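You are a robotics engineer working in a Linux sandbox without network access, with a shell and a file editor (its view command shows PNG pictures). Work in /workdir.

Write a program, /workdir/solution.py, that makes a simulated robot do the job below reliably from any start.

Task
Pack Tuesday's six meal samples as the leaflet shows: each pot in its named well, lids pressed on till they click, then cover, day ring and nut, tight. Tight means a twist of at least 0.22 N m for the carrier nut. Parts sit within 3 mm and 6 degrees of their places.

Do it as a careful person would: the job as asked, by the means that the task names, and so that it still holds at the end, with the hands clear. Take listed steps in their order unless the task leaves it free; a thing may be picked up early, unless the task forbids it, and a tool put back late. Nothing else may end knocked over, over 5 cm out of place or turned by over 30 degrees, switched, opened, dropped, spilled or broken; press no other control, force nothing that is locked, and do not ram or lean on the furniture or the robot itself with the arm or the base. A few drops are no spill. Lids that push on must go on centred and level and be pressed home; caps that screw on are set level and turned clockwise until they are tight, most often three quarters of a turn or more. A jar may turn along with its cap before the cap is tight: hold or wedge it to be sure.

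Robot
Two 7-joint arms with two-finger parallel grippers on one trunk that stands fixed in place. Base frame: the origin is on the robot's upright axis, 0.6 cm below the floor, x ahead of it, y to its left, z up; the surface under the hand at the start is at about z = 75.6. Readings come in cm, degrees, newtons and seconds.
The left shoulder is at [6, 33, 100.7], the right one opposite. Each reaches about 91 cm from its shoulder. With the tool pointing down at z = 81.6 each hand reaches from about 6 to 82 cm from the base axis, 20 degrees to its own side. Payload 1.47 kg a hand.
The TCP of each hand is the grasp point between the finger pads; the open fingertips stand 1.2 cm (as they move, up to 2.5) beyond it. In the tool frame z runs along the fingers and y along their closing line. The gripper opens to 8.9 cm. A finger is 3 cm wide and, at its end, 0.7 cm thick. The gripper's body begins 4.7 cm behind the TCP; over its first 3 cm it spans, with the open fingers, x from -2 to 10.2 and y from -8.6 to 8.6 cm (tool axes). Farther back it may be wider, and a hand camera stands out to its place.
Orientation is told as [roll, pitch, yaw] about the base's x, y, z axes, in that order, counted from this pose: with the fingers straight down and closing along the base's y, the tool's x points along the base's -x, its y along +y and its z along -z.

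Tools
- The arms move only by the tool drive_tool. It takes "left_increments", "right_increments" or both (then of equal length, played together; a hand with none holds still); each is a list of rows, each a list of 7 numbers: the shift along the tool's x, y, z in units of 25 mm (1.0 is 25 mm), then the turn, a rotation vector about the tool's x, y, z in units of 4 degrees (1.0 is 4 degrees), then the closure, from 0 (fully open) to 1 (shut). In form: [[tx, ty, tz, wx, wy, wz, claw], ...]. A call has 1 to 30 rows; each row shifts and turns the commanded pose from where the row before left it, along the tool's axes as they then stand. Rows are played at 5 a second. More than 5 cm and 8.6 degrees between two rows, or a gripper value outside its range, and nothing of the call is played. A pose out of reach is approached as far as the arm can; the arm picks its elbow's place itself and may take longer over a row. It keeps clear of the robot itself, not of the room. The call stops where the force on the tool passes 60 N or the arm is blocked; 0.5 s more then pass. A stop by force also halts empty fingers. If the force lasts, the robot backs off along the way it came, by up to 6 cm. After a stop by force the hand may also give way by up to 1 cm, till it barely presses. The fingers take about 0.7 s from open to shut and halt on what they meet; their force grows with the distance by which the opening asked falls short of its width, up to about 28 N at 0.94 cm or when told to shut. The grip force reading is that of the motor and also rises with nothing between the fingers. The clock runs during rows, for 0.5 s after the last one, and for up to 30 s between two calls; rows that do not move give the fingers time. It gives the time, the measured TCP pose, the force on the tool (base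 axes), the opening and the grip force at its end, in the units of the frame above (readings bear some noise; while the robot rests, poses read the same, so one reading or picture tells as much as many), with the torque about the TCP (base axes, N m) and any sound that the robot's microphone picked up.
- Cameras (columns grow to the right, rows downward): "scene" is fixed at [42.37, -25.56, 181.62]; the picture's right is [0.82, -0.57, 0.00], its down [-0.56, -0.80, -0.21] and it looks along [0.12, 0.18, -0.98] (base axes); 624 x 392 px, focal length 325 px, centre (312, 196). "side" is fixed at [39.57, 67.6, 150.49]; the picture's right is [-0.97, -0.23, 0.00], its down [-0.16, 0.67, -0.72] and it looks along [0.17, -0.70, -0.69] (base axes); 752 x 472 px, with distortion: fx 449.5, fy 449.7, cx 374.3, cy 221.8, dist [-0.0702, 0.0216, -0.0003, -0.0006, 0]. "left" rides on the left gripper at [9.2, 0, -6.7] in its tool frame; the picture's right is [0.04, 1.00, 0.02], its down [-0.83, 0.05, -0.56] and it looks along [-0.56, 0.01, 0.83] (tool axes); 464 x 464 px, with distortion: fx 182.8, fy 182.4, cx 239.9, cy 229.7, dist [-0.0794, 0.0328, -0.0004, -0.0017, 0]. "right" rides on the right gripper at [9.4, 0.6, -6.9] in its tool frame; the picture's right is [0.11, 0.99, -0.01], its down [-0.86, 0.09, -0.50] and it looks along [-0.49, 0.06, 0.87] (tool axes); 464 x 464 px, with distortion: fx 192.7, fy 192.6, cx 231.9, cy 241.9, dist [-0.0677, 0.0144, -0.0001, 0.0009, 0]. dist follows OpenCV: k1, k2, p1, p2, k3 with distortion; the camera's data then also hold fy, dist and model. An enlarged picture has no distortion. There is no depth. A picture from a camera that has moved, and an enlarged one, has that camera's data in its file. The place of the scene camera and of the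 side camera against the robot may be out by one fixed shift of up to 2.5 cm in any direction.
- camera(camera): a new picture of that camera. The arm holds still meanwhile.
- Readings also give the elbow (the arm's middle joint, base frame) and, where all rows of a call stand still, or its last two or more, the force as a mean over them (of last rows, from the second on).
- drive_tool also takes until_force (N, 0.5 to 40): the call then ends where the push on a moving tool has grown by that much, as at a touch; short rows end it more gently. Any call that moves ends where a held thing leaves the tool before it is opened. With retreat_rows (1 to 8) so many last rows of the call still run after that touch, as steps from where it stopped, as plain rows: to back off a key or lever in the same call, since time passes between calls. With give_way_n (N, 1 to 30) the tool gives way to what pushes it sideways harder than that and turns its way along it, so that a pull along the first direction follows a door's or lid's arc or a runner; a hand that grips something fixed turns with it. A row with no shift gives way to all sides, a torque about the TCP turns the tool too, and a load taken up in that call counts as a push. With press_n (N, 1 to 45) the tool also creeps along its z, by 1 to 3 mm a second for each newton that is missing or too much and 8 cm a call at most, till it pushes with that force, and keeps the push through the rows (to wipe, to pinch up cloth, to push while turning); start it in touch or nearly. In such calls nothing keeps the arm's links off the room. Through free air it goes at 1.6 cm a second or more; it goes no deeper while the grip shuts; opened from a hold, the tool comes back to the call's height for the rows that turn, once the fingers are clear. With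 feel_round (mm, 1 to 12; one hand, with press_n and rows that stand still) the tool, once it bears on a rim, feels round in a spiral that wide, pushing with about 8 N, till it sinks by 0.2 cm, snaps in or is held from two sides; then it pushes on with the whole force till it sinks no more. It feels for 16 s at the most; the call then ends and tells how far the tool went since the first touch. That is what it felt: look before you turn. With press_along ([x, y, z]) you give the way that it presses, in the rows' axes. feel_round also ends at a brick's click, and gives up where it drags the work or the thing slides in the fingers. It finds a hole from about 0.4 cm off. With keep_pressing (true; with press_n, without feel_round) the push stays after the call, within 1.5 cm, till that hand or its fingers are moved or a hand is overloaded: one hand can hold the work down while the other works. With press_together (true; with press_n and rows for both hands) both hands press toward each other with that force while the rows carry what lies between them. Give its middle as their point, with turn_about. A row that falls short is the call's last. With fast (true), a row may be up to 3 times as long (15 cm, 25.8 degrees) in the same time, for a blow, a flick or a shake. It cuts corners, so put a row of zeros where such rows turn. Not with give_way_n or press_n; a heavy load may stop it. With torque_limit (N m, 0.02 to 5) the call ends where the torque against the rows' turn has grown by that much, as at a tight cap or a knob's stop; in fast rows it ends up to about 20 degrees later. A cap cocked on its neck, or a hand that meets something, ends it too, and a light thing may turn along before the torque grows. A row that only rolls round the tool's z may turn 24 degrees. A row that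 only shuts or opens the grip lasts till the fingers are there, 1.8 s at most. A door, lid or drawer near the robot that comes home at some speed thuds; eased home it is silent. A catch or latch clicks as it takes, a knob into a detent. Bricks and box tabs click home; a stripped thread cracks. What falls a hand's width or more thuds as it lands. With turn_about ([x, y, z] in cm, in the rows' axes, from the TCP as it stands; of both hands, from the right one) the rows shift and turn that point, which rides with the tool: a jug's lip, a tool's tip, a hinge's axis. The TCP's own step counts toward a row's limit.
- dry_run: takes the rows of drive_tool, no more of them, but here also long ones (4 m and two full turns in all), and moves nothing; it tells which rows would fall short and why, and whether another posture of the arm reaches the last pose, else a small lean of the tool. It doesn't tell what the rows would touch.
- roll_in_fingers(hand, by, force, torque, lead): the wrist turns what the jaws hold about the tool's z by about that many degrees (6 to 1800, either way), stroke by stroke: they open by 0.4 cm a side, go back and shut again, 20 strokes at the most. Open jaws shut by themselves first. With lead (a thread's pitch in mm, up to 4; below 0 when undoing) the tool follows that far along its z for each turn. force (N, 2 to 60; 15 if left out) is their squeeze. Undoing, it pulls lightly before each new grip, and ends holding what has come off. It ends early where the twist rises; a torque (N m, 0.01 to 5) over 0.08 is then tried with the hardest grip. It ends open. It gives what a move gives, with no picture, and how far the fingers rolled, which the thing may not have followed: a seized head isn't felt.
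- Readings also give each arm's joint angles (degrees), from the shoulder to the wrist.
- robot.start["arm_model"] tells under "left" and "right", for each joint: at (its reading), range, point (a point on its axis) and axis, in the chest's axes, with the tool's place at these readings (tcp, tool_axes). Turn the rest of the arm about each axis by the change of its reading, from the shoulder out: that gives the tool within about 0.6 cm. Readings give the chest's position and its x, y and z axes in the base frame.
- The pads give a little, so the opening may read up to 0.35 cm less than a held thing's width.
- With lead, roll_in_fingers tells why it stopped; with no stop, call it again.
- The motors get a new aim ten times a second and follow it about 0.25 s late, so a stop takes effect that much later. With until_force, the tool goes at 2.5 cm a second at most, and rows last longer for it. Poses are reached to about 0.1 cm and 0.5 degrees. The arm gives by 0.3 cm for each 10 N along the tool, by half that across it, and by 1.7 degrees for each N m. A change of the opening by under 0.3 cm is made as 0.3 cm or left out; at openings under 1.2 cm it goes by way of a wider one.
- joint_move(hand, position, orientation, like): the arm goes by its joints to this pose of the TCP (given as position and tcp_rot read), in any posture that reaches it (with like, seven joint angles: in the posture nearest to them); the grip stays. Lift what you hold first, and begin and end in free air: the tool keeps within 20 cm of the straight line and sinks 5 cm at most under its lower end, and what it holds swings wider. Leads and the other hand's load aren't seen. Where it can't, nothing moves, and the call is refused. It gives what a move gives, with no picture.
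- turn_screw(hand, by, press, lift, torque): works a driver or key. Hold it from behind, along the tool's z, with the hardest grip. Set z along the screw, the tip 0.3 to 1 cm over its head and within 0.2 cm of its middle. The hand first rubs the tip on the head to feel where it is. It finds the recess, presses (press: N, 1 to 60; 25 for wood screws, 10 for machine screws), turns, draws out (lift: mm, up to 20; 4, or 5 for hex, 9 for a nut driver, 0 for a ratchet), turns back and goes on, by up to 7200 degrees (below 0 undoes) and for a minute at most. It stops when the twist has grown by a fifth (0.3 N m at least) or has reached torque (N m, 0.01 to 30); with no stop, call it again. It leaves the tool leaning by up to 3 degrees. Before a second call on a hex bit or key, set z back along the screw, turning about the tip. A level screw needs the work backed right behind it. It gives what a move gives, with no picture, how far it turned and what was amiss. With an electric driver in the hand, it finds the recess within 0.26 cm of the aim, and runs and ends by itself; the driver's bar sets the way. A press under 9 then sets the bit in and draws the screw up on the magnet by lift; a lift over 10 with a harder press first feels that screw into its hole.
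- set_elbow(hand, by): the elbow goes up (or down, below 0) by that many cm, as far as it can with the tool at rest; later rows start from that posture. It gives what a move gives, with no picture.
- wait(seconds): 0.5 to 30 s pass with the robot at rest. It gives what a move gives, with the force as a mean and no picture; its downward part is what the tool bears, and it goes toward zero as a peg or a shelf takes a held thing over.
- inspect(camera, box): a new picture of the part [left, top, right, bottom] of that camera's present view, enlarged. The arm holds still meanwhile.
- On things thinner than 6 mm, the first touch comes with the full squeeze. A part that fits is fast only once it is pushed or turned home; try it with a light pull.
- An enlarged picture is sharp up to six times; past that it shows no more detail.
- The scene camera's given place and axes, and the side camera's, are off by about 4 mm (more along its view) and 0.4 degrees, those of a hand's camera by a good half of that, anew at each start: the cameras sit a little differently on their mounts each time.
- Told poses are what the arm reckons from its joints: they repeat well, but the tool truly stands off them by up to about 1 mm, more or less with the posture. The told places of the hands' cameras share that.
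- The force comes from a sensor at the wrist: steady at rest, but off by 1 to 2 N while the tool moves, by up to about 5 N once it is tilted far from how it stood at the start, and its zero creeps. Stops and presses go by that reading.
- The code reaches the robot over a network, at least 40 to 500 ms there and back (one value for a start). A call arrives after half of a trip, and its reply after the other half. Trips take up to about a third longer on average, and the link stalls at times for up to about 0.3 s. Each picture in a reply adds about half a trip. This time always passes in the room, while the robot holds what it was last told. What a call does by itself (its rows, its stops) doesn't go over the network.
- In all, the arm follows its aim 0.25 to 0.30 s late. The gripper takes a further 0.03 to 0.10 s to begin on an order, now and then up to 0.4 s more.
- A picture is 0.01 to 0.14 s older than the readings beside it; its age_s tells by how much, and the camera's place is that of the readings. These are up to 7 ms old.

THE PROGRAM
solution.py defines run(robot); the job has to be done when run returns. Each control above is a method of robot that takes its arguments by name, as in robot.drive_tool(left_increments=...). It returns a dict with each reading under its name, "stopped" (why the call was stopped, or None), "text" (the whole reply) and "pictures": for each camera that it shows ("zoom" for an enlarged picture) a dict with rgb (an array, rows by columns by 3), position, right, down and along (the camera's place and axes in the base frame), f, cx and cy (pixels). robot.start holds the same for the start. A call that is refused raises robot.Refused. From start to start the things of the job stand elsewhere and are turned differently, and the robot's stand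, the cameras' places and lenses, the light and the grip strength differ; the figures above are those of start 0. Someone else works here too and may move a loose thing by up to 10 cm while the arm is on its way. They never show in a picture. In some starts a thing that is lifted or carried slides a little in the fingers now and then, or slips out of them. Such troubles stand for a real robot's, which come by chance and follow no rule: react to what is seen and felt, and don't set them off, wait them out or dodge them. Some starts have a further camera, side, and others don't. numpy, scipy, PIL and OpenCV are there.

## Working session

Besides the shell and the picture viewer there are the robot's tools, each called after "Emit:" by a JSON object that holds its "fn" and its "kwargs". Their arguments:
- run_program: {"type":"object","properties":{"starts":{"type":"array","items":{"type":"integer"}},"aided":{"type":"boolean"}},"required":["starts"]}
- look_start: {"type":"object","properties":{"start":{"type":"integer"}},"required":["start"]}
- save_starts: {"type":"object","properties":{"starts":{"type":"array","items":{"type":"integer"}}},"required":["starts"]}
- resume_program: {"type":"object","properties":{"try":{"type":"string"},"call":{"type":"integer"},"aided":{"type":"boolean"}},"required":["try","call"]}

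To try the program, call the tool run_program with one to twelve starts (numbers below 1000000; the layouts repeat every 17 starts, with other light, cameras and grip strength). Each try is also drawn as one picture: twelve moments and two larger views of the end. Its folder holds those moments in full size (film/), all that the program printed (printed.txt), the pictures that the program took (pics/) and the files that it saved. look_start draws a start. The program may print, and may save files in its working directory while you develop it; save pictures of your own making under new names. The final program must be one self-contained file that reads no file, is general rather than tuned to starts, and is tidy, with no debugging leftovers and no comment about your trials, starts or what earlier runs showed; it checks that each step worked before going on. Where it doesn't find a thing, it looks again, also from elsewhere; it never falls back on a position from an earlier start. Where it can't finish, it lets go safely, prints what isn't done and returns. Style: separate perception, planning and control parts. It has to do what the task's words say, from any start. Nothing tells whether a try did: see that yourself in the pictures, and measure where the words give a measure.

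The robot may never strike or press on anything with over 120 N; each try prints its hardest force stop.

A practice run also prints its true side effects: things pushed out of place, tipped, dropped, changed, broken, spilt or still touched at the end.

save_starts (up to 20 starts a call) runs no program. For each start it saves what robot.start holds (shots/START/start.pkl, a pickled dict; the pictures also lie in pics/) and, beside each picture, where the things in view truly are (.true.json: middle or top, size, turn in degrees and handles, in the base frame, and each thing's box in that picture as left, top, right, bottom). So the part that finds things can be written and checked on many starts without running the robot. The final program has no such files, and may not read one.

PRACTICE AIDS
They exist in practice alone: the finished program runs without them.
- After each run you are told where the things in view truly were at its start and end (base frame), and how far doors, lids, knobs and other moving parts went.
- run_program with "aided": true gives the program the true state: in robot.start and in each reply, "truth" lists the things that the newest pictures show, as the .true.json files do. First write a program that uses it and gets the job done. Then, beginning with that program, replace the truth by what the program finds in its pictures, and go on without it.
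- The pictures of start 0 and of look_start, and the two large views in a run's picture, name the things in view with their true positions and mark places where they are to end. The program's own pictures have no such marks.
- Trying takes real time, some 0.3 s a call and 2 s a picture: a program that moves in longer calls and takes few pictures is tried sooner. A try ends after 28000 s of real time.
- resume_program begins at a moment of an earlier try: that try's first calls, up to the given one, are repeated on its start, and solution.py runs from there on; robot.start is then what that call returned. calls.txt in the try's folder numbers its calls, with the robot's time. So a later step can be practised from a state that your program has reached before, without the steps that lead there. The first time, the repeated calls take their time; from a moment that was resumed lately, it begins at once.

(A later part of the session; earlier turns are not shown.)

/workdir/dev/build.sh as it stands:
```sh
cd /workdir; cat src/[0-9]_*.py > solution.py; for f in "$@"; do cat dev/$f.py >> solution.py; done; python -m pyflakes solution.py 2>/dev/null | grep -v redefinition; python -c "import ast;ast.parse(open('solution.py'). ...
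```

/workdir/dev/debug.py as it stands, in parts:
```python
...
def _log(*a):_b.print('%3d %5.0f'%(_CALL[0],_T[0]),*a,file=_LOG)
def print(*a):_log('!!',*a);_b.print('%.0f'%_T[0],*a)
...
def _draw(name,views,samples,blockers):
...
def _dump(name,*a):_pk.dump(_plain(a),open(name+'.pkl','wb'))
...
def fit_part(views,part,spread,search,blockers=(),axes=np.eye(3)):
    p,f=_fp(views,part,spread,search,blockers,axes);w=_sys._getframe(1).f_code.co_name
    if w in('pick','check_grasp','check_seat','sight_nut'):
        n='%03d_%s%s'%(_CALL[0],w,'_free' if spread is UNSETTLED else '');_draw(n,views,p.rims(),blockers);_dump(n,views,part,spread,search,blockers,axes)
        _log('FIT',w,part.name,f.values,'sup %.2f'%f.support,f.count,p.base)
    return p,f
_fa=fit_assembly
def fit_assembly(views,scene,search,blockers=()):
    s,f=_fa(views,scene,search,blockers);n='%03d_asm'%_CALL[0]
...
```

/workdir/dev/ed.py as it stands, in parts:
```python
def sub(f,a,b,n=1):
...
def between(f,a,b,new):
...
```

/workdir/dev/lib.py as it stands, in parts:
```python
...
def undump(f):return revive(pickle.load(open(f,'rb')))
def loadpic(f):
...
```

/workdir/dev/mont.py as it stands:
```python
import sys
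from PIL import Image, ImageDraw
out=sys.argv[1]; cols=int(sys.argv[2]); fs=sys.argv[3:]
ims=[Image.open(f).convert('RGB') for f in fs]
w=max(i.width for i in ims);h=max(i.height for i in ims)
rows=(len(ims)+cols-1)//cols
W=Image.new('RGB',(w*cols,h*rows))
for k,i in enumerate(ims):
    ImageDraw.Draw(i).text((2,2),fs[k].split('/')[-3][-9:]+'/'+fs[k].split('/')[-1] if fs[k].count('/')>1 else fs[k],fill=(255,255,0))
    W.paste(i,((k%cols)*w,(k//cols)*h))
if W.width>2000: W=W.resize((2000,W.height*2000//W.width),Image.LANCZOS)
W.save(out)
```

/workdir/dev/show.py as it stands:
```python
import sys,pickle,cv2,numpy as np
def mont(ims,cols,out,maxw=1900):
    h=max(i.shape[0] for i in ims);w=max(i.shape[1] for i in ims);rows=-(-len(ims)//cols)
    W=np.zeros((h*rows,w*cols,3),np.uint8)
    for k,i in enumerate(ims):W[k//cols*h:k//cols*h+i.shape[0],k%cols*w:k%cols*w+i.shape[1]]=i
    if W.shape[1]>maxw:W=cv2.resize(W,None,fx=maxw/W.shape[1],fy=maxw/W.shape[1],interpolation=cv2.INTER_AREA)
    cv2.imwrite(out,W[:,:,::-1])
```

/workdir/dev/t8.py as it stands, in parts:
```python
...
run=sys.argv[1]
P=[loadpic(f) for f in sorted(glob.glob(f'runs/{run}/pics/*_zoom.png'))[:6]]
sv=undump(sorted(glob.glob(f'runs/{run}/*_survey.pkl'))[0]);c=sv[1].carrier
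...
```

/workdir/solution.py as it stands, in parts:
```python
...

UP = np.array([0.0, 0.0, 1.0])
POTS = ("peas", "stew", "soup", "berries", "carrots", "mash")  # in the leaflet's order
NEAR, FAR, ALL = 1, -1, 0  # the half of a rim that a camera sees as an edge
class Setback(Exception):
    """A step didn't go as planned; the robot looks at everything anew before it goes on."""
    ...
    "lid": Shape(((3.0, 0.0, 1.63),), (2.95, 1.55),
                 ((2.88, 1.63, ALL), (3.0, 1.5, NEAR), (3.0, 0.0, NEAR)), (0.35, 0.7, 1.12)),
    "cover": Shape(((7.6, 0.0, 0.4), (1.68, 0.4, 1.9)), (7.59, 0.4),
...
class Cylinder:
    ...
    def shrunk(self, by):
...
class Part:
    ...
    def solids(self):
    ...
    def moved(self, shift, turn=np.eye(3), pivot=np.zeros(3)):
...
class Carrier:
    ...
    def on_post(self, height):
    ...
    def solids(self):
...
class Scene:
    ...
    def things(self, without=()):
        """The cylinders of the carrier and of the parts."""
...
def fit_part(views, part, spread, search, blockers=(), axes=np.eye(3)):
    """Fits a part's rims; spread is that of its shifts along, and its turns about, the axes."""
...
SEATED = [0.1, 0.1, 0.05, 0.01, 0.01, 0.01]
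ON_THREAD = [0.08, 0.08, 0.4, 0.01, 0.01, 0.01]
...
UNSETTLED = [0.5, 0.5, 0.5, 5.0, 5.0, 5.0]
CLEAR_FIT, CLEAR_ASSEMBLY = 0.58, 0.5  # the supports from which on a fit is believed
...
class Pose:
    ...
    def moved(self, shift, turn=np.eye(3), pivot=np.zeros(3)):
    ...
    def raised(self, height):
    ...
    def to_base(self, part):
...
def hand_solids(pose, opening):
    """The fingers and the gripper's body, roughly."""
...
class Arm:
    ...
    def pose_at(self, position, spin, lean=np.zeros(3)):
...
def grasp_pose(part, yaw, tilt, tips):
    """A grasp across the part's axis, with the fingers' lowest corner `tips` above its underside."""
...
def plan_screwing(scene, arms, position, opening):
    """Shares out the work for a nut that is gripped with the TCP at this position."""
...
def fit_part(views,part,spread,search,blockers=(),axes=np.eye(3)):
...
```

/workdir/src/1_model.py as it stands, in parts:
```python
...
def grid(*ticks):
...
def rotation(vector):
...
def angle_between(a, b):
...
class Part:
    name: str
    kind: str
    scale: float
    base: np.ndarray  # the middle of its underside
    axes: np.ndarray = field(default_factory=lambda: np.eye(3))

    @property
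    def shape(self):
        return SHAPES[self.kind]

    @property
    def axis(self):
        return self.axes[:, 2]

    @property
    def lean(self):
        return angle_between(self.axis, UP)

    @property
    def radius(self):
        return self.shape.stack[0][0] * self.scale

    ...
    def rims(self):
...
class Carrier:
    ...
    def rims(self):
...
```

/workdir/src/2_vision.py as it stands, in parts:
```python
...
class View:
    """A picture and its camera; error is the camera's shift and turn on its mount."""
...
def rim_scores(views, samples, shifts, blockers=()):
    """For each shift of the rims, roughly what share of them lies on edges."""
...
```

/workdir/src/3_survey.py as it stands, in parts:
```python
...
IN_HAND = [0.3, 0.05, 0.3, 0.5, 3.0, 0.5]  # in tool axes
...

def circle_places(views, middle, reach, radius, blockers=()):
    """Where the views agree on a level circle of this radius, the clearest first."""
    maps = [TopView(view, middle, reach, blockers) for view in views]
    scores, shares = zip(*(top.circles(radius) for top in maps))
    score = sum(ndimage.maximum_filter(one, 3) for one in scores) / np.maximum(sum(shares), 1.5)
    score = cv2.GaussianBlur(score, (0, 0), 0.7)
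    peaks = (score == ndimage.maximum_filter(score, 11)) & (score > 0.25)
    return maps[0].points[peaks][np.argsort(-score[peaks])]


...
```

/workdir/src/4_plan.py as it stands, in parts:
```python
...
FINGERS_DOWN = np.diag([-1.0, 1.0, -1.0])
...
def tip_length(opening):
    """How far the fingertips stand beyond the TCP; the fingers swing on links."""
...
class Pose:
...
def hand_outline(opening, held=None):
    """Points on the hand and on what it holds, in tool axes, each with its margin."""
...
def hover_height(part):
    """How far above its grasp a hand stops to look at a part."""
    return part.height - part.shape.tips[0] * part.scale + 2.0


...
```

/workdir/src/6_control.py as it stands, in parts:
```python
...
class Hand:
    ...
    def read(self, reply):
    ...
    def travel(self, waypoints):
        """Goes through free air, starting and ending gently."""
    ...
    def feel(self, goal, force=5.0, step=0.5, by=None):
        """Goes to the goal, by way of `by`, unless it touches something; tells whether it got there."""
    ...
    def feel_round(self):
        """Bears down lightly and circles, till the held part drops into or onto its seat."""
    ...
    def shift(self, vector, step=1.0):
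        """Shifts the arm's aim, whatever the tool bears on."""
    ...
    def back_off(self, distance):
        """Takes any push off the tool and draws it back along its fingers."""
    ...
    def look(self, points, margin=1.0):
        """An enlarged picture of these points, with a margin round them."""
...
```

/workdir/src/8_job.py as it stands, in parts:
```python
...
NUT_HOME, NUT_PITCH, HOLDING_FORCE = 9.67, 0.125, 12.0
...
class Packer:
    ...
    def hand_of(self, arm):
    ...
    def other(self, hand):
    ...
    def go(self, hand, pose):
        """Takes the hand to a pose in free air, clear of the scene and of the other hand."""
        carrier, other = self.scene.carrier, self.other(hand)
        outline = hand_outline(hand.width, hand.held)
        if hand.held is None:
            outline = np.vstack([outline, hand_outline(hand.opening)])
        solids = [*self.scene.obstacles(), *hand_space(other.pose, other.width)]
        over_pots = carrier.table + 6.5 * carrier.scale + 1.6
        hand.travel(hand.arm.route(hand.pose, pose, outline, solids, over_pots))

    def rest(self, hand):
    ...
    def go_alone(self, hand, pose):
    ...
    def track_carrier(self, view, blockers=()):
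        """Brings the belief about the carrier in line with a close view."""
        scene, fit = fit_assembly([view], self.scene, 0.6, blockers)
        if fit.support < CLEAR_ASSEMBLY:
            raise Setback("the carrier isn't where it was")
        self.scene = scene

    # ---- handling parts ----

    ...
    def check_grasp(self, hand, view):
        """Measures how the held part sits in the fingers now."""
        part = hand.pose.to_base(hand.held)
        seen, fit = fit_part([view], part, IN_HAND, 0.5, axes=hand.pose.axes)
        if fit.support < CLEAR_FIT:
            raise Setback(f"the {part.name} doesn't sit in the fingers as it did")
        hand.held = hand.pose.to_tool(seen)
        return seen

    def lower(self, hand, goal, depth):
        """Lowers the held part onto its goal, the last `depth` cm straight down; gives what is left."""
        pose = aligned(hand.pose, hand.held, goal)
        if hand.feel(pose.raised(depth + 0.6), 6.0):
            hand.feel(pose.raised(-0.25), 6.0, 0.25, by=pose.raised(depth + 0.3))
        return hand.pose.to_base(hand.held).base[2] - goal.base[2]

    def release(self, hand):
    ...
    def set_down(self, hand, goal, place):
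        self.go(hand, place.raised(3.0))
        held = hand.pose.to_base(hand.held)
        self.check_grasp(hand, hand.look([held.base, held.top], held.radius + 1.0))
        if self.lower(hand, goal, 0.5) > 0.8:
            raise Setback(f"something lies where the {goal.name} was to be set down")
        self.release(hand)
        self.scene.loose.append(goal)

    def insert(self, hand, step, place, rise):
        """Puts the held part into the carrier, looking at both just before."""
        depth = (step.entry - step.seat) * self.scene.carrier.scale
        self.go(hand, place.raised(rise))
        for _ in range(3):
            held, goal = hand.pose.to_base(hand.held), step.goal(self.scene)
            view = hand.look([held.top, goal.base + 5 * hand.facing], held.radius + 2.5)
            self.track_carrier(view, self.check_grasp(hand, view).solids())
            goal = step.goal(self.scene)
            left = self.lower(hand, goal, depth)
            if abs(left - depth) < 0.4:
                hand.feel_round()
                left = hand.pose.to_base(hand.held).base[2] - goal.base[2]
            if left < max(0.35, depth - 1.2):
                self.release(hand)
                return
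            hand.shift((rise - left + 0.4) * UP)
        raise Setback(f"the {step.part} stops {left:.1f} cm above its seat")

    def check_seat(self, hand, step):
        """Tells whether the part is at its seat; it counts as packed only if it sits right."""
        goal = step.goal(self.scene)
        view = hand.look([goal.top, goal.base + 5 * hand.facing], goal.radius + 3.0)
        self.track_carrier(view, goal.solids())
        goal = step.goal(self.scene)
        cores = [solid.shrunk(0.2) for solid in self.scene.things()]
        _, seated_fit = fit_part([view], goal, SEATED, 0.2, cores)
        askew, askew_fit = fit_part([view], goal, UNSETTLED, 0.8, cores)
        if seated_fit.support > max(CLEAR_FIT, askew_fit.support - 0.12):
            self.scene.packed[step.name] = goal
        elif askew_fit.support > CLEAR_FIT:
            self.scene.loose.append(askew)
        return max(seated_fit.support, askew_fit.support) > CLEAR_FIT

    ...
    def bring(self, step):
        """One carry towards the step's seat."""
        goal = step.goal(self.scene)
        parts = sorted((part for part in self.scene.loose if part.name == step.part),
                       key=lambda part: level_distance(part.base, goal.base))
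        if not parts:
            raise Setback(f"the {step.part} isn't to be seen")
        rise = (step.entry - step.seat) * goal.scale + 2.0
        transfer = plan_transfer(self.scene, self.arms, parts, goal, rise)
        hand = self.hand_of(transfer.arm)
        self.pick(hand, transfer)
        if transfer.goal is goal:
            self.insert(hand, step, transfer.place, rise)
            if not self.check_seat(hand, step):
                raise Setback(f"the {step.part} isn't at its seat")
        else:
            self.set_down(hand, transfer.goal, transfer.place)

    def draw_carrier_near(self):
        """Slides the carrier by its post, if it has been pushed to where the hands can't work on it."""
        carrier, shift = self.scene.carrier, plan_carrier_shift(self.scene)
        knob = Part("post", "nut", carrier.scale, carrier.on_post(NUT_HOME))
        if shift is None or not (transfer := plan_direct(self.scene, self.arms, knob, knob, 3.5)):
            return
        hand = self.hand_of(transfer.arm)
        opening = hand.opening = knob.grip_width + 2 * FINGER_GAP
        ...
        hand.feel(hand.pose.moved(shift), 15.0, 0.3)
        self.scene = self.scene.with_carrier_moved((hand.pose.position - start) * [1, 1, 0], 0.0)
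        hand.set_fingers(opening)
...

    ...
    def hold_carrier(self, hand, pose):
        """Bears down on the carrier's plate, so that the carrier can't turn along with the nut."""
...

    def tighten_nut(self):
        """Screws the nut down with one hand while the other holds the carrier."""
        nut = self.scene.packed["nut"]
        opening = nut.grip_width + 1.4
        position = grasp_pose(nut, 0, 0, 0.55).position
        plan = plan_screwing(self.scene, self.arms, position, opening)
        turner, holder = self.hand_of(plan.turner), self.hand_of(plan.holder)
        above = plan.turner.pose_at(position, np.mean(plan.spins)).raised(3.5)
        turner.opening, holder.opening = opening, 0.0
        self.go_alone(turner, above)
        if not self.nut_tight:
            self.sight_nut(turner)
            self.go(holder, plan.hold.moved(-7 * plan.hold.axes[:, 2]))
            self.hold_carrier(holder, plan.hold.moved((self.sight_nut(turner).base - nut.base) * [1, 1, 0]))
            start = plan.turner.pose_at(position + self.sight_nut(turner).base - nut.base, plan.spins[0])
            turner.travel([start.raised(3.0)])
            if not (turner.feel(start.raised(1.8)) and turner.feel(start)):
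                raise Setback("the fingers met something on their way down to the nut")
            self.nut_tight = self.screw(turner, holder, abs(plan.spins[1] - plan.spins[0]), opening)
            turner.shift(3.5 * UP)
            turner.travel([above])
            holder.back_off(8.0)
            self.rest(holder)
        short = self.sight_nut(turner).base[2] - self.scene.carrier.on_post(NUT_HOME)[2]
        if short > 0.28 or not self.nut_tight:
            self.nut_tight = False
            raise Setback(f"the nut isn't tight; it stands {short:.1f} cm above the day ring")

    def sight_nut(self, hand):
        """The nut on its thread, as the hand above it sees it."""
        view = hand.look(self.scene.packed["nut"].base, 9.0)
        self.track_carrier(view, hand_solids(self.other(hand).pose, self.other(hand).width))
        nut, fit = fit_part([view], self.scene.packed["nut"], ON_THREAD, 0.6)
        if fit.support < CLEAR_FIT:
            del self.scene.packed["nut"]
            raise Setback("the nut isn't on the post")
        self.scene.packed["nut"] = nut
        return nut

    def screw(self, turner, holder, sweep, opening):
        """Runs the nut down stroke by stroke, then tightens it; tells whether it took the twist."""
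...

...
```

```bash
cd /workdir && dev/E <<'E'
sub(1,'''((2.88, 1.63, ALL), (3.0, 1.5, NEAR), (3.0, 0.0, NEAR)), (0.35, 0.7, 1.12)),''','''((2.98, 1.55, FAR), (2.88, 1.63, NEAR), (3.0, 1.5, NEAR), (3.0, 0.0, NEAR)),
                 (0.35, 0.7, 1.12)),''')
sub(8,'''        """Brings the belief about the carrier in line with a close view."""
''','''        """Brings the belief about the carrier in line with a close view.

        Gives the small upward shift with which this view shows everything.
        """
''')
sub(8,'''            raise Setback("the carrier isn't where it was")
        self.scene = scene
''','''            raise Setback("the carrier isn't where it was")
        self.scene = scene
        return fit.values[2] * UP
''')
sub(8,'''        self.track_carrier(view, goal.solids())
        goal = step.goal(self.scene)
        cores = [solid.shrunk(0.2) for solid in self.scene.things()]
        _, seated_fit = fit_part([view], goal, SEATED, 0.2, cores)
        askew, askew_fit = fit_part([view], goal, UNSETTLED, 0.8, cores)
''','''        offset = self.track_carrier(view, goal.solids())
        goal = step.goal(self.scene)
        cores = [solid.shrunk(0.2) for solid in self.scene.things()]
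        _, seated_fit = fit_part([view], goal.moved(offset), SEATED, 0.3, cores)
        askew, askew_fit = fit_part([view], goal.moved(offset), UNSETTLED, 0.8, cores)
''')
sub(8,'''        if hand.feel(pose.raised(depth + 0.6), 6.0):
            hand.feel(pose.raised(-0.25), 6.0, 0.25, by=pose.raised(depth + 0.3))
        return hand.pose.to_base(hand.held).base[2] - goal.base[2]
''','''
        def left():
            return hand.pose.to_base(hand.held).base[2] - goal.base[2]

        if hand.feel(pose.raised(depth + 0.6), 6.0):
            hand.feel(pose.raised(-0.25), 6.0, 0.25, by=pose.raised(depth + 0.3))
        if abs(left() - depth) < 0.45 < depth:
            hand.feel(hand.pose.raised(-left() - 0.25), 7.0, 0.2)
        if abs(left() - depth) < 0.45 < depth:
            hand.feel_round()
        return left()
''')
sub(8,'''        """Lowers the held part onto its goal, the last `depth` cm straight down; gives what is left."""
''','''        """Lowers the held part onto its goal, and gives how far it stays above.

        The part fits in over the last `depth` cm; if it catches there, the hand feels for the way in.
        """
''')
sub(8,'''            goal = step.goal(self.scene)
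            left = self.lower(hand, goal, depth)
            if abs(left - depth) < 0.4:
                hand.feel_round()
                left = hand.pose.to_base(hand.held).base[2] - goal.base[2]
''','''            left = self.lower(hand, step.goal(self.scene), depth)
''')
sub(8,'if self.lower(hand, goal, 0.5) > 0.8:','if self.lower(hand, goal, 0.2) > 0.8:')
between(8,'    def tighten_nut(self):','    def screw(self','''    def tighten_nut(self):
        """Screws the nut down with one hand while the other holds the carrier."""
        nut = self.scene.packed["nut"]
        opening = nut.grip_width + 1.4
        position = grasp_pose(nut, 0, 0, 0.55).position
        plan = plan_screwing(self.scene, self.arms, position, opening)
        turner, holder = self.hand_of(plan.turner), self.hand_of(plan.holder)
        above = plan.turner.pose_at(position, np.mean(plan.spins)).raised(3.5)

        def nut_shift():
            self.sight_nut(turner)
            return self.scene.packed["nut"].base - nut.base

        turner.opening, holder.opening = opening, 0.0
        self.go_alone(turner, above)
        if not self.nut_tight:
            self.go(holder, plan.hold.moved(nut_shift() * LEVEL - 7 * plan.hold.axes[:, 2]))
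            self.hold_carrier(holder, plan.hold.moved(nut_shift() * LEVEL))
            start = plan.turner.pose_at(position + nut_shift(), plan.spins[0])
            turner.travel([start.raised(3.0)])
            if not (turner.feel(start.raised(1.8)) and turner.feel(start)):
                raise Setback("the fingers met something on their way down to the nut")
            self.nut_tight = self.screw(turner, holder, abs(plan.spins[1] - plan.spins[0]), opening)
            turner.shift(3.5 * UP)
            turner.travel([above])
            holder.back_off(8.0)
            self.rest(holder)
        gap = self.sight_nut(turner)
        if gap > 0.3 or not self.nut_tight:
            self.nut_tight = False
            raise Setback(f"the nut isn't tight; it stands {gap:.1f} cm above the day ring")

    def sight_nut(self, hand):
        """Finds the nut on its thread from above, and gives its gap to the day ring."""
        view = hand.look(self.scene.packed["nut"].base, 9.0)
        offset = self.track_carrier(view, hand_solids(self.other(hand).pose, self.other(hand).width))
        nut, fit = fit_part([view], self.scene.packed["nut"], ON_THREAD, 0.6)
        if fit.support < CLEAR_FIT:
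            del self.scene.packed["nut"]
            raise Setback("the nut isn't on the post")
        self.scene.packed["nut"] = nut
        return (nut.base - offset - self.scene.carrier.on_post(NUT_HOME))[2]

''')
sub(1,'''UP = np.array([0.0, 0.0, 1.0])
''','''UP, LEVEL = np.array([0.0, 0.0, 1.0]), np.array([1.0, 1.0, 0.0])
''')
E
sed -i 's/\* \[1, 1, 0\]/* LEVEL/g' src/6_control.py src/8_job.py; cat dev/E dev/ed.py | head -30; bash dev/build.sh; grep -n 'def screw' -B3 -A3 solution.py
```

```text
#!/bin/bash
# reads a python edit script from stdin
cd /workdir/dev && (echo "from ed import *"; cat) > _e.py && python _e.py
def sub(f,a,b,n=1):
    import glob
    f=glob.glob(f'/workdir/src/{f}_*.py')[0] if isinstance(f,int) else f
    s=open(f).read();assert s.count(a)>=1,('missing',a[:70]);assert n!=1 or s.count(a)==1,('many',a[:70]);open(f,'w').write(s.replace(a,b))
def between(f,a,b,new):
    import glob
    f=glob.glob(f'/workdir/src/{f}_*.py')[0] if isinstance(f,int) else f
    s=open(f).read();assert s.count(a)==1,(s.count(a),a);i=s.index(a);j=s.index(b,i+1) if b else len(s);open(f,'w').write(s[:i]+new+s[j:])
1728-        self.scene.packed["nut"] = nut
1729-        return (nut.base - offset - self.scene.carrier.on_post(NUT_HOME))[2]
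1730-
1731:    def screw(self, turner, holder, sweep, opening):
1732-        """Runs the nut down stroke by stroke, then tightens it; tells whether it took the twist."""
1733-        lead = -NUT_PITCH * self.scene.carrier.scale * sweep / 360 * UP
1734-        first_spin, lowest = turner.arm.spin(turner.pose), turner.pose.position[2] - 0.7
```

Emit:
{"fn": "run_program", "kwargs": {"starts": [105,106,107]}}

```text
start 105: the program ran to its end; ended at 982 s after 477 calls; force stops 0; side effects: none; picture: runs/023_start105/film.png
truly, at the start (base frame, cm): sample carrier middle [56.3, 1.9, 80.5], turned -108.0 degrees; soup sample pot middle [58.0, 34.2, 77.6], turned -55.0 degrees; stew sample pot middle [55.3, 17.9, 77.6], turned -175.0 degrees; peas sample pot middle [51.8, -24.7, 77.6], turned -2.0 degrees; mash sample pot middle [53.0, -34.7, 77.6], turned 41.0 degrees; carrots sample pot middle [55.0, -15.6, 77.6], turned -8.0 degrees; berries sample pot middle [55.6, 26.1, 77.6], turned 82.0 degrees; carrier cover middle [67.8, 23.1, 75.6], turned -131.0 degrees; tuesday ring middle [61.2, -25.1, 75.3], turned 87.0 degrees; sample lid middle [44.8, 18.1, 75.5], turned 75.0 degrees; sample lid middle [49.0, 36.3, 75.5], turned -125.0 degrees; sample lid middle [48.2, 28.1, 75.5], turned -165.0 degrees; sample lid middle [43.2, -33.9, 75.5], turned -84.0 degrees; sample lid middle [45.5, -15.1, 75.5], turned -55.0 degrees; sample lid middle [44.1, -25.9, 75.5], turned 97.0 degrees; carrier nut middle [72.2, -18.1, 75.6], turned -11.0 degrees
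truly, at the end (base frame, cm): sample carrier middle [56.2, 1.9, 80.5], turned -108.0 degrees; soup sample pot middle [58.4, 8.9, 78.4], turned -31.0 degrees; stew sample pot middle [63.3, 3.4, 78.4], turned 173.0 degrees; peas sample pot middle [61.0, -3.5, 78.4], turned 37.0 degrees; mash sample pot middle [53.9, -5.1, 78.4], turned 82.0 degrees; carrots sample pot middle [48.9, 0.3, 78.4], turned -21.0 degrees; berries sample pot middle [51.2, 7.3, 78.4], turned 46.0 degrees; carrier cover middle [56.2, 1.8, 82.9], turned -160.0 degrees; tuesday ring middle [56.1, 1.9, 84.5], turned 111.0 degrees; sample lid middle [53.9, -5.1, 81.0], turned 64.0 degrees; sample lid middle [58.4, 8.9, 81.0], turned -54.0 degrees; sample lid middle [63.3, 3.4, 81.0], turned -148.0 degrees; sample lid middle [48.9, 0.3, 81.0], turned -7.0 degrees; sample lid middle [61.0, -3.5, 81.0], turned -121.0 degrees; sample lid middle [51.2, 7.3, 81.0], turned -3.0 degrees; carrier nut middle [56.2, 1.9, 86.1], turned 126.0 degrees
Setback: the peas slipped out of the right hand.
Setback: the mash doesn't sit in the fingers as it did.
setting down: the mash doesn't sit in the fingers as it did
Setback: the fingers read 4.6 cm, not the width of the lid.
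All is packed and the nut is tight.

start 106: the program ran to its end; ended at 786 s after 391 calls; force stops 0; side effects: none; picture: runs/023_start106/film.png
truly, at the start (base frame, cm): sample carrier middle [64.9, 6.5, 81.2], turned -86.0 degrees; soup sample pot middle [60.9, -21.1, 78.4], turned 126.0 degrees; stew sample pot middle [62.0, -29.9, 78.4], turned 34.0 degrees; peas sample pot middle [64.7, 39.1, 78.4], turned 1.0 degrees; mash sample pot middle [64.5, 22.9, 78.4], turned 118.0 degrees; carrots sample pot middle [62.0, -13.2, 78.4], turned 123.0 degrees; berries sample pot middle [63.8, 31.3, 78.4], turned -74.0 degrees; carrier cover middle [76.4, 27.0, 76.4], turned -47.0 degrees; tuesday ring middle [69.1, -19.2, 76.1], turned -131.0 degrees; sample lid middle [56.3, 26.1, 76.3], turned -68.0 degrees; sample lid middle [55.9, 41.2, 76.3], turned -159.0 degrees; sample lid middle [55.7, 33.9, 76.3], turned -178.0 degrees; sample lid middle [53.6, -29.3, 76.3], turned 57.0 degrees; sample lid middle [50.6, -10.0, 76.3], turned 106.0 degrees; sample lid middle [51.5, -19.1, 76.3], turned -11.0 degrees; carrier nut middle [77.0, -18.0, 76.4], turned -104.0 degrees
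truly, at the end (base frame, cm): sample carrier middle [64.8, 6.5, 81.2], turned -86.0 degrees; soup sample pot middle [64.2, 13.7, 79.1], turned -179.0 degrees; stew sample pot middle [70.8, 10.5, 79.1], turned -31.0 degrees; peas sample pot middle [71.2, 3.3, 79.1], turned -71.0 degrees; mash sample pot middle [65.2, -0.9, 79.1], turned 77.0 degrees; carrots sample pot middle [58.6, 2.3, 79.1], turned 93.0 degrees; berries sample pot middle [58.2, 9.6, 79.1], turned -98.0 degrees; carrier cover middle [64.8, 6.4, 83.6], turned -23.0 degrees; tuesday ring middle [64.7, 6.4, 85.2], turned -64.0 degrees; sample lid middle [71.2, 3.3, 81.7], turned -121.0 degrees; sample lid middle [58.2, 9.6, 81.7], turned 81.0 degrees; sample lid middle [64.2, 13.7, 81.7], turned 64.0 degrees; sample lid middle [58.6, 2.3, 81.7], turned 75.0 degrees; sample lid middle [65.2, -0.9, 81.7], turned -14.0 degrees; sample lid middle [70.8, 10.5, 81.7], turned 86.0 degrees; carrier nut middle [64.8, 6.5, 86.8], turned -164.0 degrees
All is packed and the nut is tight.

start 107: the program ran to its end; ended at 872 s after 415 calls; force stops 0; side effects: none; picture: runs/023_start107/film.png
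truly, at the start (base frame, cm): sample carrier middle [47.5, 8.4, 80.3], turned -101.0 degrees; soup sample pot middle [50.6, -26.8, 77.5], turned -135.0 degrees; stew sample pot middle [44.5, 34.6, 77.5], turned -14.0 degrees; peas sample pot middle [45.3, 42.3, 77.5], turned 157.0 degrees; mash sample pot middle [43.1, 23.6, 77.5], turned -132.0 degrees; carrots sample pot middle [46.3, -9.3, 77.5], turned -140.0 degrees; berries sample pot middle [49.4, -16.5, 77.5], turned -61.0 degrees; carrier cover middle [55.6, 31.7, 75.5], turned 70.0 degrees; tuesday ring middle [56.0, -16.7, 75.2], turned -12.0 degrees; sample lid middle [34.4, 22.9, 75.4], turned -21.0 degrees; sample lid middle [35.0, 40.0, 75.4], turned 39.0 degrees; sample lid middle [34.5, 30.9, 75.4], turned -43.0 degrees; sample lid middle [41.1, -26.9, 75.4], turned 11.0 degrees; sample lid middle [36.7, -10.8, 75.4], turned 160.0 degrees; sample lid middle [40.7, -19.6, 75.4], turned 52.0 degrees; carrier nut middle [64.9, -10.5, 75.5], turned 134.0 degrees
truly, at the end (base frame, cm): sample carrier middle [47.5, 8.4, 80.3], turned -101.0 degrees; soup sample pot middle [48.9, 15.5, 78.3], turned -108.0 degrees; stew sample pot middle [54.3, 10.7, 78.3], turned -38.0 degrees; peas sample pot middle [52.9, 3.6, 78.3], turned 104.0 degrees; mash sample pot middle [46.0, 1.3, 78.3], turned 105.0 degrees; carrots sample pot middle [40.6, 6.0, 78.2], turned -128.0 degrees; berries sample pot middle [41.9, 13.2, 78.3], turned -30.0 degrees; carrier cover middle [47.4, 8.4, 82.7], turned 46.0 degrees; tuesday ring middle [47.5, 8.4, 84.3], turned 17.0 degrees; sample lid middle [46.0, 1.3, 80.9], turned -87.0 degrees; sample lid middle [54.3, 10.7, 80.9], turned 88.0 degrees; sample lid middle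 [40.7, 6.0, 81.0], turned 17.0 degrees; sample lid middle [48.9, 15.5, 80.9], turned 65.0 degrees; sample lid middle [41.9, 13.2, 80.9], turned -177.0 degrees; sample lid middle [52.9, 3.6, 80.9], turned 27.0 degrees; carrier nut middle [47.5, 8.4, 85.9], turned 1.0 degrees
Setback: the mash slipped out of the left hand.
All is packed and the nut is tight.
```

```bash
cd /workdir && cp solution.py out/banked_023.py; head -5 runs/023_start105/calls.txt | cut -c1-200; grep -n inspect runs/023_start105/calls.txt | awk '{printf "%s ", $1}'; echo; ls runs/023_start105/pics/*.png | sed 's/.*\///; s/_zoom.png//' | tr '\n' ' '
```

```text
1 0.1 s camera
2 0.3 s camera
3 2.9 s joint_move
4 6.1 s joint_move
5 11.4 s drive_tool
6:6 8:8 10:10 16:16 18:18 21:21 23:23 25:25 27:27 29:29 31:31 33:33 35:35 37:37 39:39 42:42 44:44 46:46 48:48 51:51 59:59 61:61 63:63 65:65 67:67 70:70 72:72 74:74 76:76 79:79 85:85 90:90 93:93 99:99 105:105 107:107 113:113 118:118 120:120 126:126 131:131 134:134 140:140 145:145 147:147 153:153 155:155 161:161 163:163 165:165 167:167 169:169 172:172 174:174 176:176 178:178 182:182 188:188 193:193 196:196 202:202 207:207 210:210 219:219 225:225 230:230 233:233 242:242 248:248 253:253 256:256 264:264 271:271 273:273 275:275 277:277 279:279 282:282 284:284 286:286 288:288 290:290 296:296 302:302 305:305 313:313 319:319 324:324 327:327 334:334 340:340 346:346 349:349 358:358 364:364 369:369 373:373 379:379 385:385 387:387 393:393 398:398 400:400 402:402 408:408 476:476 
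000_left.png 000_right.png 000_scene.png 000_side.png 001_left.png 002_right.png 008 010 013 020 023 028 030 033 035 038 040 043 045 048 050 054 057 059 062 066 076 078 081 083 085 089 092 094 096 100 107 113 116 123 130 133 140 145 147 154 160 163 170 175 178 184 186 193 195 197 200 202 205 207 210 212 217 223 229 232 239 244 247 257 263 268 271 281 288 293 296 305 312 314 316 318 320 324 326 328 330 332 339 345 348 357 363 368 371 379 385 391 394 404 410 415 420 426 432 434 440 446 448 450 456 528 
```

```bash
cd /workdir/runs/023_start105/pics && python /workdir/dev/mont.py /workdir/out/m1.jpg 3 178_zoom.png 184_zoom.png 186_zoom.png 305_zoom.png 312_zoom.png 339_zoom.png; sed -n '147,161p;264,271p' ../calls.txt | tr '\n' ';'
```

```text
147 293.2 s inspect;148 294.9 s drive_tool;149 297.4 s drive_tool;150 298.4 s drive_tool;151 300.1 s drive_tool;152 304.5 s drive_tool;153 304.6 s inspect;154 307.9 s drive_tool;155 308.0 s inspect;156 309.5 s drive_tool;157 310.6 s drive_tool;158 311.7 s drive_tool;159 314.0 s drive_tool;160 316.8 s drive_tool;161 316.9 s inspect;264 509.9 s inspect;265 511.5 s drive_tool;266 513.1 s drive_tool;267 514.2 s drive_tool;268 515.4 s drive_tool;269 517.6 s drive_tool;270 521.0 s drive_tool;271 521.2 s inspect;
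```

View /workdir/out/m1.jpg

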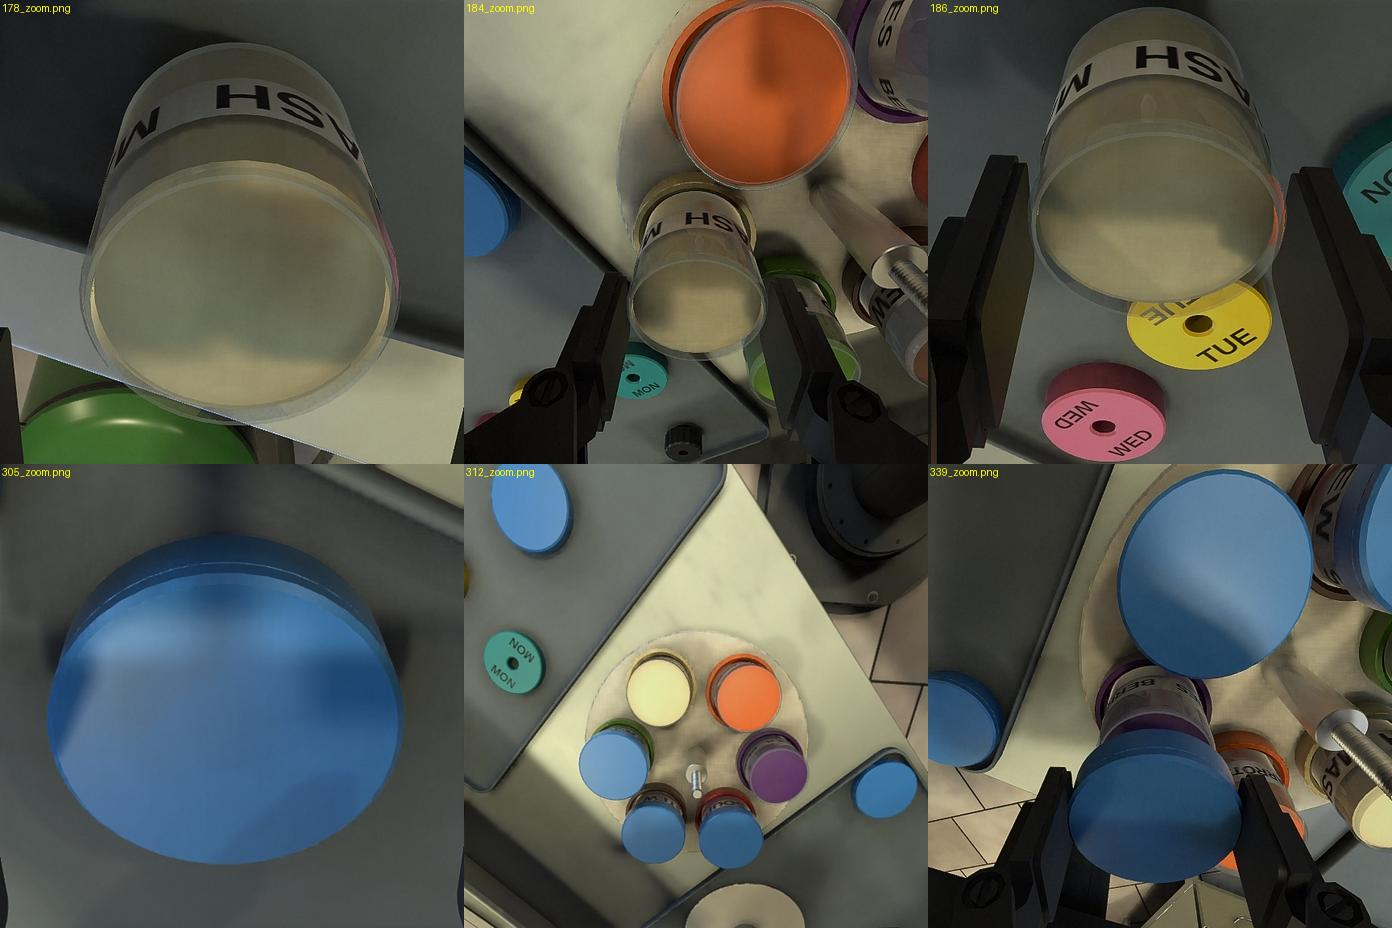

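```bash
cd /workdir && dev/E <<'E'
sub(3,'''def circle_places(views''','''def find_held(view, part, axes):
    """Fits a part that may have slid or swung between the fingers of a tool with these axes."""
    shifts = grid(np.arange(-1.5, 1.6, 0.15), [0], np.arange(-0.3, 0.55 * part.height + 0.5, 0.15)) @ axes.T
    guesses = []
    for turn in (-18, -9, 0, 9, 18):
        swung = part.moved(0, rotation(turn * axes[:, 1]), part.middle)
        scores = rim_scores([view], swung.rims(), shifts)
        guesses.append((scores.max(), swung.moved(shifts[scores.argmax()])))
    kept, slid = (fit_part([view], guess, IN_HAND, 0.5, axes=axes)
                  for guess in (part, max(guesses, key=lambda guess: guess[0])[1]))
    return slid if slid[1].support > kept[1].support + 0.08 else kept


def circle_places(views''')
sub(8,'''        part = hand.pose.to_base(hand.held)
        seen, fit = fit_part([view], part, IN_HAND, 0.5, axes=hand.pose.axes)
''','''        seen, fit = find_held(view, hand.pose.to_base(hand.held), hand.pose.axes)
''')
sub(1,'''    @property
    def middle(self):
        return self.base + self.axis''','''    @property
    def grip_depth(self):
        """How far the fingers reach down its sides, and so how far it can slide in them."""
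        return self.height - self.shape.tips[0] * self.scale

    @property
    def middle(self):
        return self.base + self.axis''')
sub(4,'''    return part.height - part.shape.tips[0] * part.scale + 2.0''','''    return part.grip_depth + 2.0''')
sub(8,'''        outline = hand_outline(hand.width, hand.held)
        if hand.held is None:
            outline = np.vstack([outline, hand_outline(hand.opening)])
''','''        if hand.held is None:
            later = hand_outline(hand.opening)
        else:
            later = hand_outline(hand.width, hand.held.moved(-0.8 * hand.held.grip_depth * hand.pose.axes[2]))
        outline = np.vstack([hand_outline(hand.width, hand.held), later])
''')
sub(8,'''        over_pots = carrier.table + 6.5 * carrier.scale + 1.6''','''        over_pots = carrier.table + 6.5 * carrier.scale + 1.6''')
sub(8,'''(step.entry - step.seat) * goal.scale + 2.0''','''(step.entry - step.seat) * goal.scale + max(2.0, goal.grip_depth + 0.3)''')
sub('/workdir/dev/debug.py',"if w in('pick','check_grasp','check_seat','sight_nut'):","if w in('pick','check_seat','sight_nut'):")
sub('/workdir/dev/debug.py',"_fa=fit_assembly\n","""_fh=find_held
def find_held(view,part,axes):
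    p,f=_fh(view,part,axes);n='%03d_held'%_CALL[0];_draw(n,[view],p.rims(),());_dump(n,view,part,axes)
    _log('FIT held',part.name,(p.middle-part.middle)@axes,'turn %.1f'%angle_between(p.axis,part.axis),'sup %.2f'%f.support,f.count);return p,f
_fa=fit_assembly
""")
E
cat > dev/t14.py <<'E'
exec(open('/workdir/dev/lib.py').read())
# real slide
st=loadpic('/workdir/runs/023_start105/pics/000_right.png')
rng=np.random.default_rng(0)
from collections import defaultdict
R=defaultdict(list);t=time.time()
fs=sorted(glob.glob('/workdir/runs/022_*/*_check_grasp.pkl'))
for f in fs:
    views,part,spread,search,bl,axes=undump(f);v=views[0]
    ref,rf=fit_part(views,part,spread,search,bl,axes)
    p0,f0=find_held(v,part,axes)
    wrong=ref.moved(axes@[rng.uniform(-1,1),0,-rng.uniform(0,.9)*part.grip_depth],rotation(rng.uniform(-15,15)*axes[:,1]),ref.middle)
    p,ff=find_held(v,wrong,axes)
    R[part.kind].append((np.linalg.norm(p0.base-ref.base),np.linalg.norm(p.base-ref.base),angle_between(p.axis,ref.axis),ff.support))
print((time.time()-t)/len(fs)/2)
for k,r in R.items():
    r=np.array(r);print(k,len(r),'unmoved max',r[:,0].max().round(2),'err',np.sort(r[:,1])[-4:],'ang',np.sort(r[:,2])[-4:],'sup',np.sort(r[:,3])[:3])
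E
python dev/t14.py
```

```text
0.07398160532409069
pot 59 unmoved max 0.0 err [2.13 2.26 2.46 2.61] ang [13.98 14.06 15.03 16.57] sup [0.47 0.47 0.48]
lid 61 unmoved max 0.0 err [0.6  0.67 0.82 1.06] ang [19.31 22.26 23.6  32.26] sup [0.46 0.58 0.61]
cover 10 unmoved max 0.0 err [0. 0. 0. 0.] ang [0.02 0.04 0.04 0.04] sup [0.94 0.95 0.95]
ring 10 unmoved max 0.0 err [0.01 0.01 0.01 0.02] ang [0.07 0.11 0.12 0.17] sup [0.87 0.89 0.9 ]
nut 13 unmoved max 0.0 err [0.04 0.09 0.17 2.38] ang [0.29 0.34 0.61 3.69] sup [0.93 0.93 0.93]
```

```bash
cd /workdir && dev/E <<'E'
between(3,'def find_held(','def circle_places(views','''def find_held(view, part, axes):
    """Fits a part that may have slid or swung between the fingers of a tool with these axes."""
    kept = fit_part([view], part, IN_HAND, 0.5, axes=axes)
    shifts = grid(np.arange(-1.5, 1.6, 0.1), [0], np.arange(-0.3, part.grip_depth + 0.2, 0.1)) @ axes.T
    options = [(kept[1].support + 0.08, kept)]
    for turn in range(-18, 19, 6):
        swung = part.moved(0, rotation(turn * axes[:, 1]), part.middle)
        guess = swung.moved(shifts[rim_scores([view], swung.rims(), shifts).argmax()])
        slid = fit_part([view], guess, IN_HAND, 0.2, axes=axes)
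        options.append((slid[1].support - abs(turn) / 400, slid))
    return max(options, key=lambda option: option[0])[1]


''')
sub('/workdir/dev/t14.py',"'sup',np.sort(r[:,3])[:3])","'sup',np.sort(r[:,3])[:3],'bad',r[(r[:,1]>.25)|(r[:,2]>5),1:].round(2).tolist())")
E
cat >> dev/t14.py <<'E'
for n in (184,186):
    pic=loadpic(f'/workdir/runs/023_start105/pics/{n}_zoom.png');w=loadpic('/workdir/runs/023_start105/pics/002_right.png')
    R0=np.column_stack([w[k] for k in('right','down','along')]);R1=np.column_stack([pic[k] for k in('right','down','along')])
    ax=R1@R0.T@FINGERS_DOWN;pos=pic['position']-ax@[9.3,0.3,-6.8]
    pose=Pose(pos,ax);k=1.0
    pot=Part('mash','pot',k,pos+ax[:,2]*tip_length(5.28)-3*UP)
    p,f=find_held(View(pic,hand=hand_solids(pose,5.2)),pot,ax);print((p.base-pot.base)@ax,p.lean,f.support)
E
python dev/t14.py
```

```text
0.16711727544373156
pot 59 unmoved max 0.0 err [0.61 0.64 0.64 0.65] ang [ 3.11  3.38  3.8  15.03] sup [0.74 0.74 0.76] bad [[0.45, 15.03, 0.82], [0.52, 2.5, 0.79], [0.54, 3.38, 0.82], [0.59, 2.3, 0.82], [0.45, 3.11, 0.77], [0.64, 2.95, 0.82], [0.64, 2.57, 0.81], [0.51, 1.43, 0.79], [0.61, 2.45, 0.76], [0.54, 1.83, 0.77], [0.65, 1.86, 0.84], [0.44, 2.85, 0.74], [0.6, 3.8, 0.74]]
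lid 61 unmoved max 0.0 err [0.25 0.29 0.33 0.47] ang [11.53 12.1  13.84 14.46] sup [0.74 0.76 0.78] bad [[0.29, 4.15, 0.84], [0.47, 11.23, 0.74], [0.33, 11.53, 0.8], [0.15, 11.1, 0.85], [0.15, 14.46, 0.82], [0.16, 13.84, 0.79], [0.15, 12.1, 0.84]]
cover 10 unmoved max 0.0 err [0. 0. 0. 0.] ang [0.04 0.04 0.04 0.05] sup [0.93 0.95 0.95] bad []
ring 10 unmoved max 0.0 err [0.01 0.01 0.01 0.02] ang [0.12 0.13 0.14 0.17] sup [0.87 0.89 0.9 ] bad []
nut 13 unmoved max 0.0 err [0.17 1.4  1.45 1.7 ] ang [0.34 0.61 0.91 1.48] sup [0.93 0.93 0.93] bad [[1.4, 0.91, 0.95], [1.45, 0.13, 1.0], [1.7, 1.48, 0.99]]
[0.86 0.05 2.12] 0.5414505604036148 0.42818787693977356
[ 0.02 -0.01 -0.16] 0.944837492707784 0.3238169550895691
```

```bash
cd /workdir && cat > dev/t15.py <<'E'
exec(open('/workdir/dev/lib.py').read())
for n in (184,186):
  for y in (-.6,-.4,-.2,0,.2,.6):
    pic=loadpic(f'/workdir/runs/023_start105/pics/{n}_zoom.png');w=loadpic('/workdir/runs/023_start105/pics/002_right.png')
    R0=np.column_stack([w[k] for k in('right','down','along')]);R1=np.column_stack([pic[k] for k in('right','down','along')])
    ax=R1@R0.T@FINGERS_DOWN;pos=pic['position']-ax@[9.3,y,-6.8]
    pose=Pose(pos,ax);k=1.0
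    pot=Part('mash','pot',k,pos+ax[:,2]*tip_length(5.28)-3*UP)
    p,f=find_held(View(pic,hand=hand_solids(pose,5.2)),pot,ax);print(n,y,(p.base-pot.base)@ax,round(p.lean,1),round(f.support,2))
E
python dev/t15.py
```

```text
184 -0.6 [ 0.78 -0.12  2.4 ] 0.8 0.79
184 -0.4 [0.73 0.02 2.42] 1.5 0.81
184 -0.2 [0.64 0.23 2.47] 1.6 0.77
184 0 [1.19 0.11 1.66] 9.9 0.54
184 0.2 [0.82 0.06 2.11] 1.4 0.45
184 0.6 [1.45 0.12 1.84] 1.6 0.4
186 -0.6 [ 0.78 -0.1   2.45] 0.7 0.87
186 -0.4 [0.77 0.1  2.44] 0.6 0.83
186 -0.2 [0.74 0.29 2.47] 0.2 0.8
186 0 [-0.59  0.16  2.45] 20.3 0.6
186 0.2 [-0.06 -0.04 -0.07] 2.5 0.32
186 0.6 [-0.41  0.07  0.08] 1.3 0.3
```

```bash
cd /workdir && dev/E <<'E'
between(3,'def find_held(','def circle_places(views','''def find_held(view, part, axes):
    """Fits a part that may have slid or swung between the fingers of a tool with these axes."""
    kept = fit_part([view], part, IN_HAND, 0.5, axes=axes)
    options = [(kept[1].support + 0.08, kept)]
    for turn, tries in ((0, 5), (-7, 2), (7, 2), (-15, 1), (15, 1)):
        swung = part.moved(0, rotation(turn * axes[:, 1]), part.middle)
        shifts = grid(np.arange(-1.5, 1.6, 0.1), [0], np.arange(-0.3, part.grip_depth + 0.2, 0.1)) @ axes.T
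        scores = rim_scores([view], swung.rims(), shifts)
        for _ in range(tries):
            shift = shifts[scores.argmax()]
            scores[np.linalg.norm(shifts - shift, axis=1) < 0.35] = 0
            slid, fit = fit_part([view], swung.moved(shift), IN_HAND, 0.2, axes=axes)
            if fit.count > 0.6 * kept[1].count:
                options.append((fit.support - angle_between(slid.axis, part.axis) / 150, (slid, fit)))
    return max(options, key=lambda option: option[0])[1]


''')
E
sed -i 's/rng.uniform(-15,15)/rng.normal()*5/; /^for n in (184/,$d' dev/t14.py; python dev/t14.py; python dev/t15.py | grep -e -0.4
```

```text
0.17455746847040512
pot 59 unmoved max 0.0 err [0.46 0.51 0.54 0.56] ang [2.71 2.9  3.2  3.22] sup [0.77 0.77 0.78] bad [[0.54, 3.22, 0.77], [0.51, 2.71, 0.79], [0.56, 3.2, 0.81], [0.46, 2.9, 0.78]]
lid 61 unmoved max 0.19 err [0.05 0.16 0.35 1.49] ang [ 0.5   7.19  8.12 13.03] sup [0.69 0.72 0.76] bad [[0.16, 13.03, 0.69], [0.35, 8.12, 0.84], [1.49, 7.19, 0.72]]
cover 10 unmoved max 0.0 err [0. 0. 0. 0.] ang [0.04 0.04 0.05 0.05] sup [0.94 0.95 0.95] bad []
ring 10 unmoved max 0.0 err [0.01 0.01 0.01 0.02] ang [0.07 0.12 0.13 0.17] sup [0.87 0.9  0.9 ] bad []
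nut 13 unmoved max 0.0 err [0.05 0.05 1.4  1.41] ang [0.39 0.41 0.96 1.57] sup [0.93 0.93 0.93] bad [[1.4, 1.57, 0.95], [1.41, 0.96, 1.0]]
184 -0.4 [0.72 0.01 2.43] 1.6 0.81
186 -0.4 [0.77 0.1  2.43] 0.5 0.83
186 0.6 [-0.41  0.07  0.08] 1.3 0.3
```

```bash
cd /workdir && bash dev/build.sh debug
```

```text
(no output)
```

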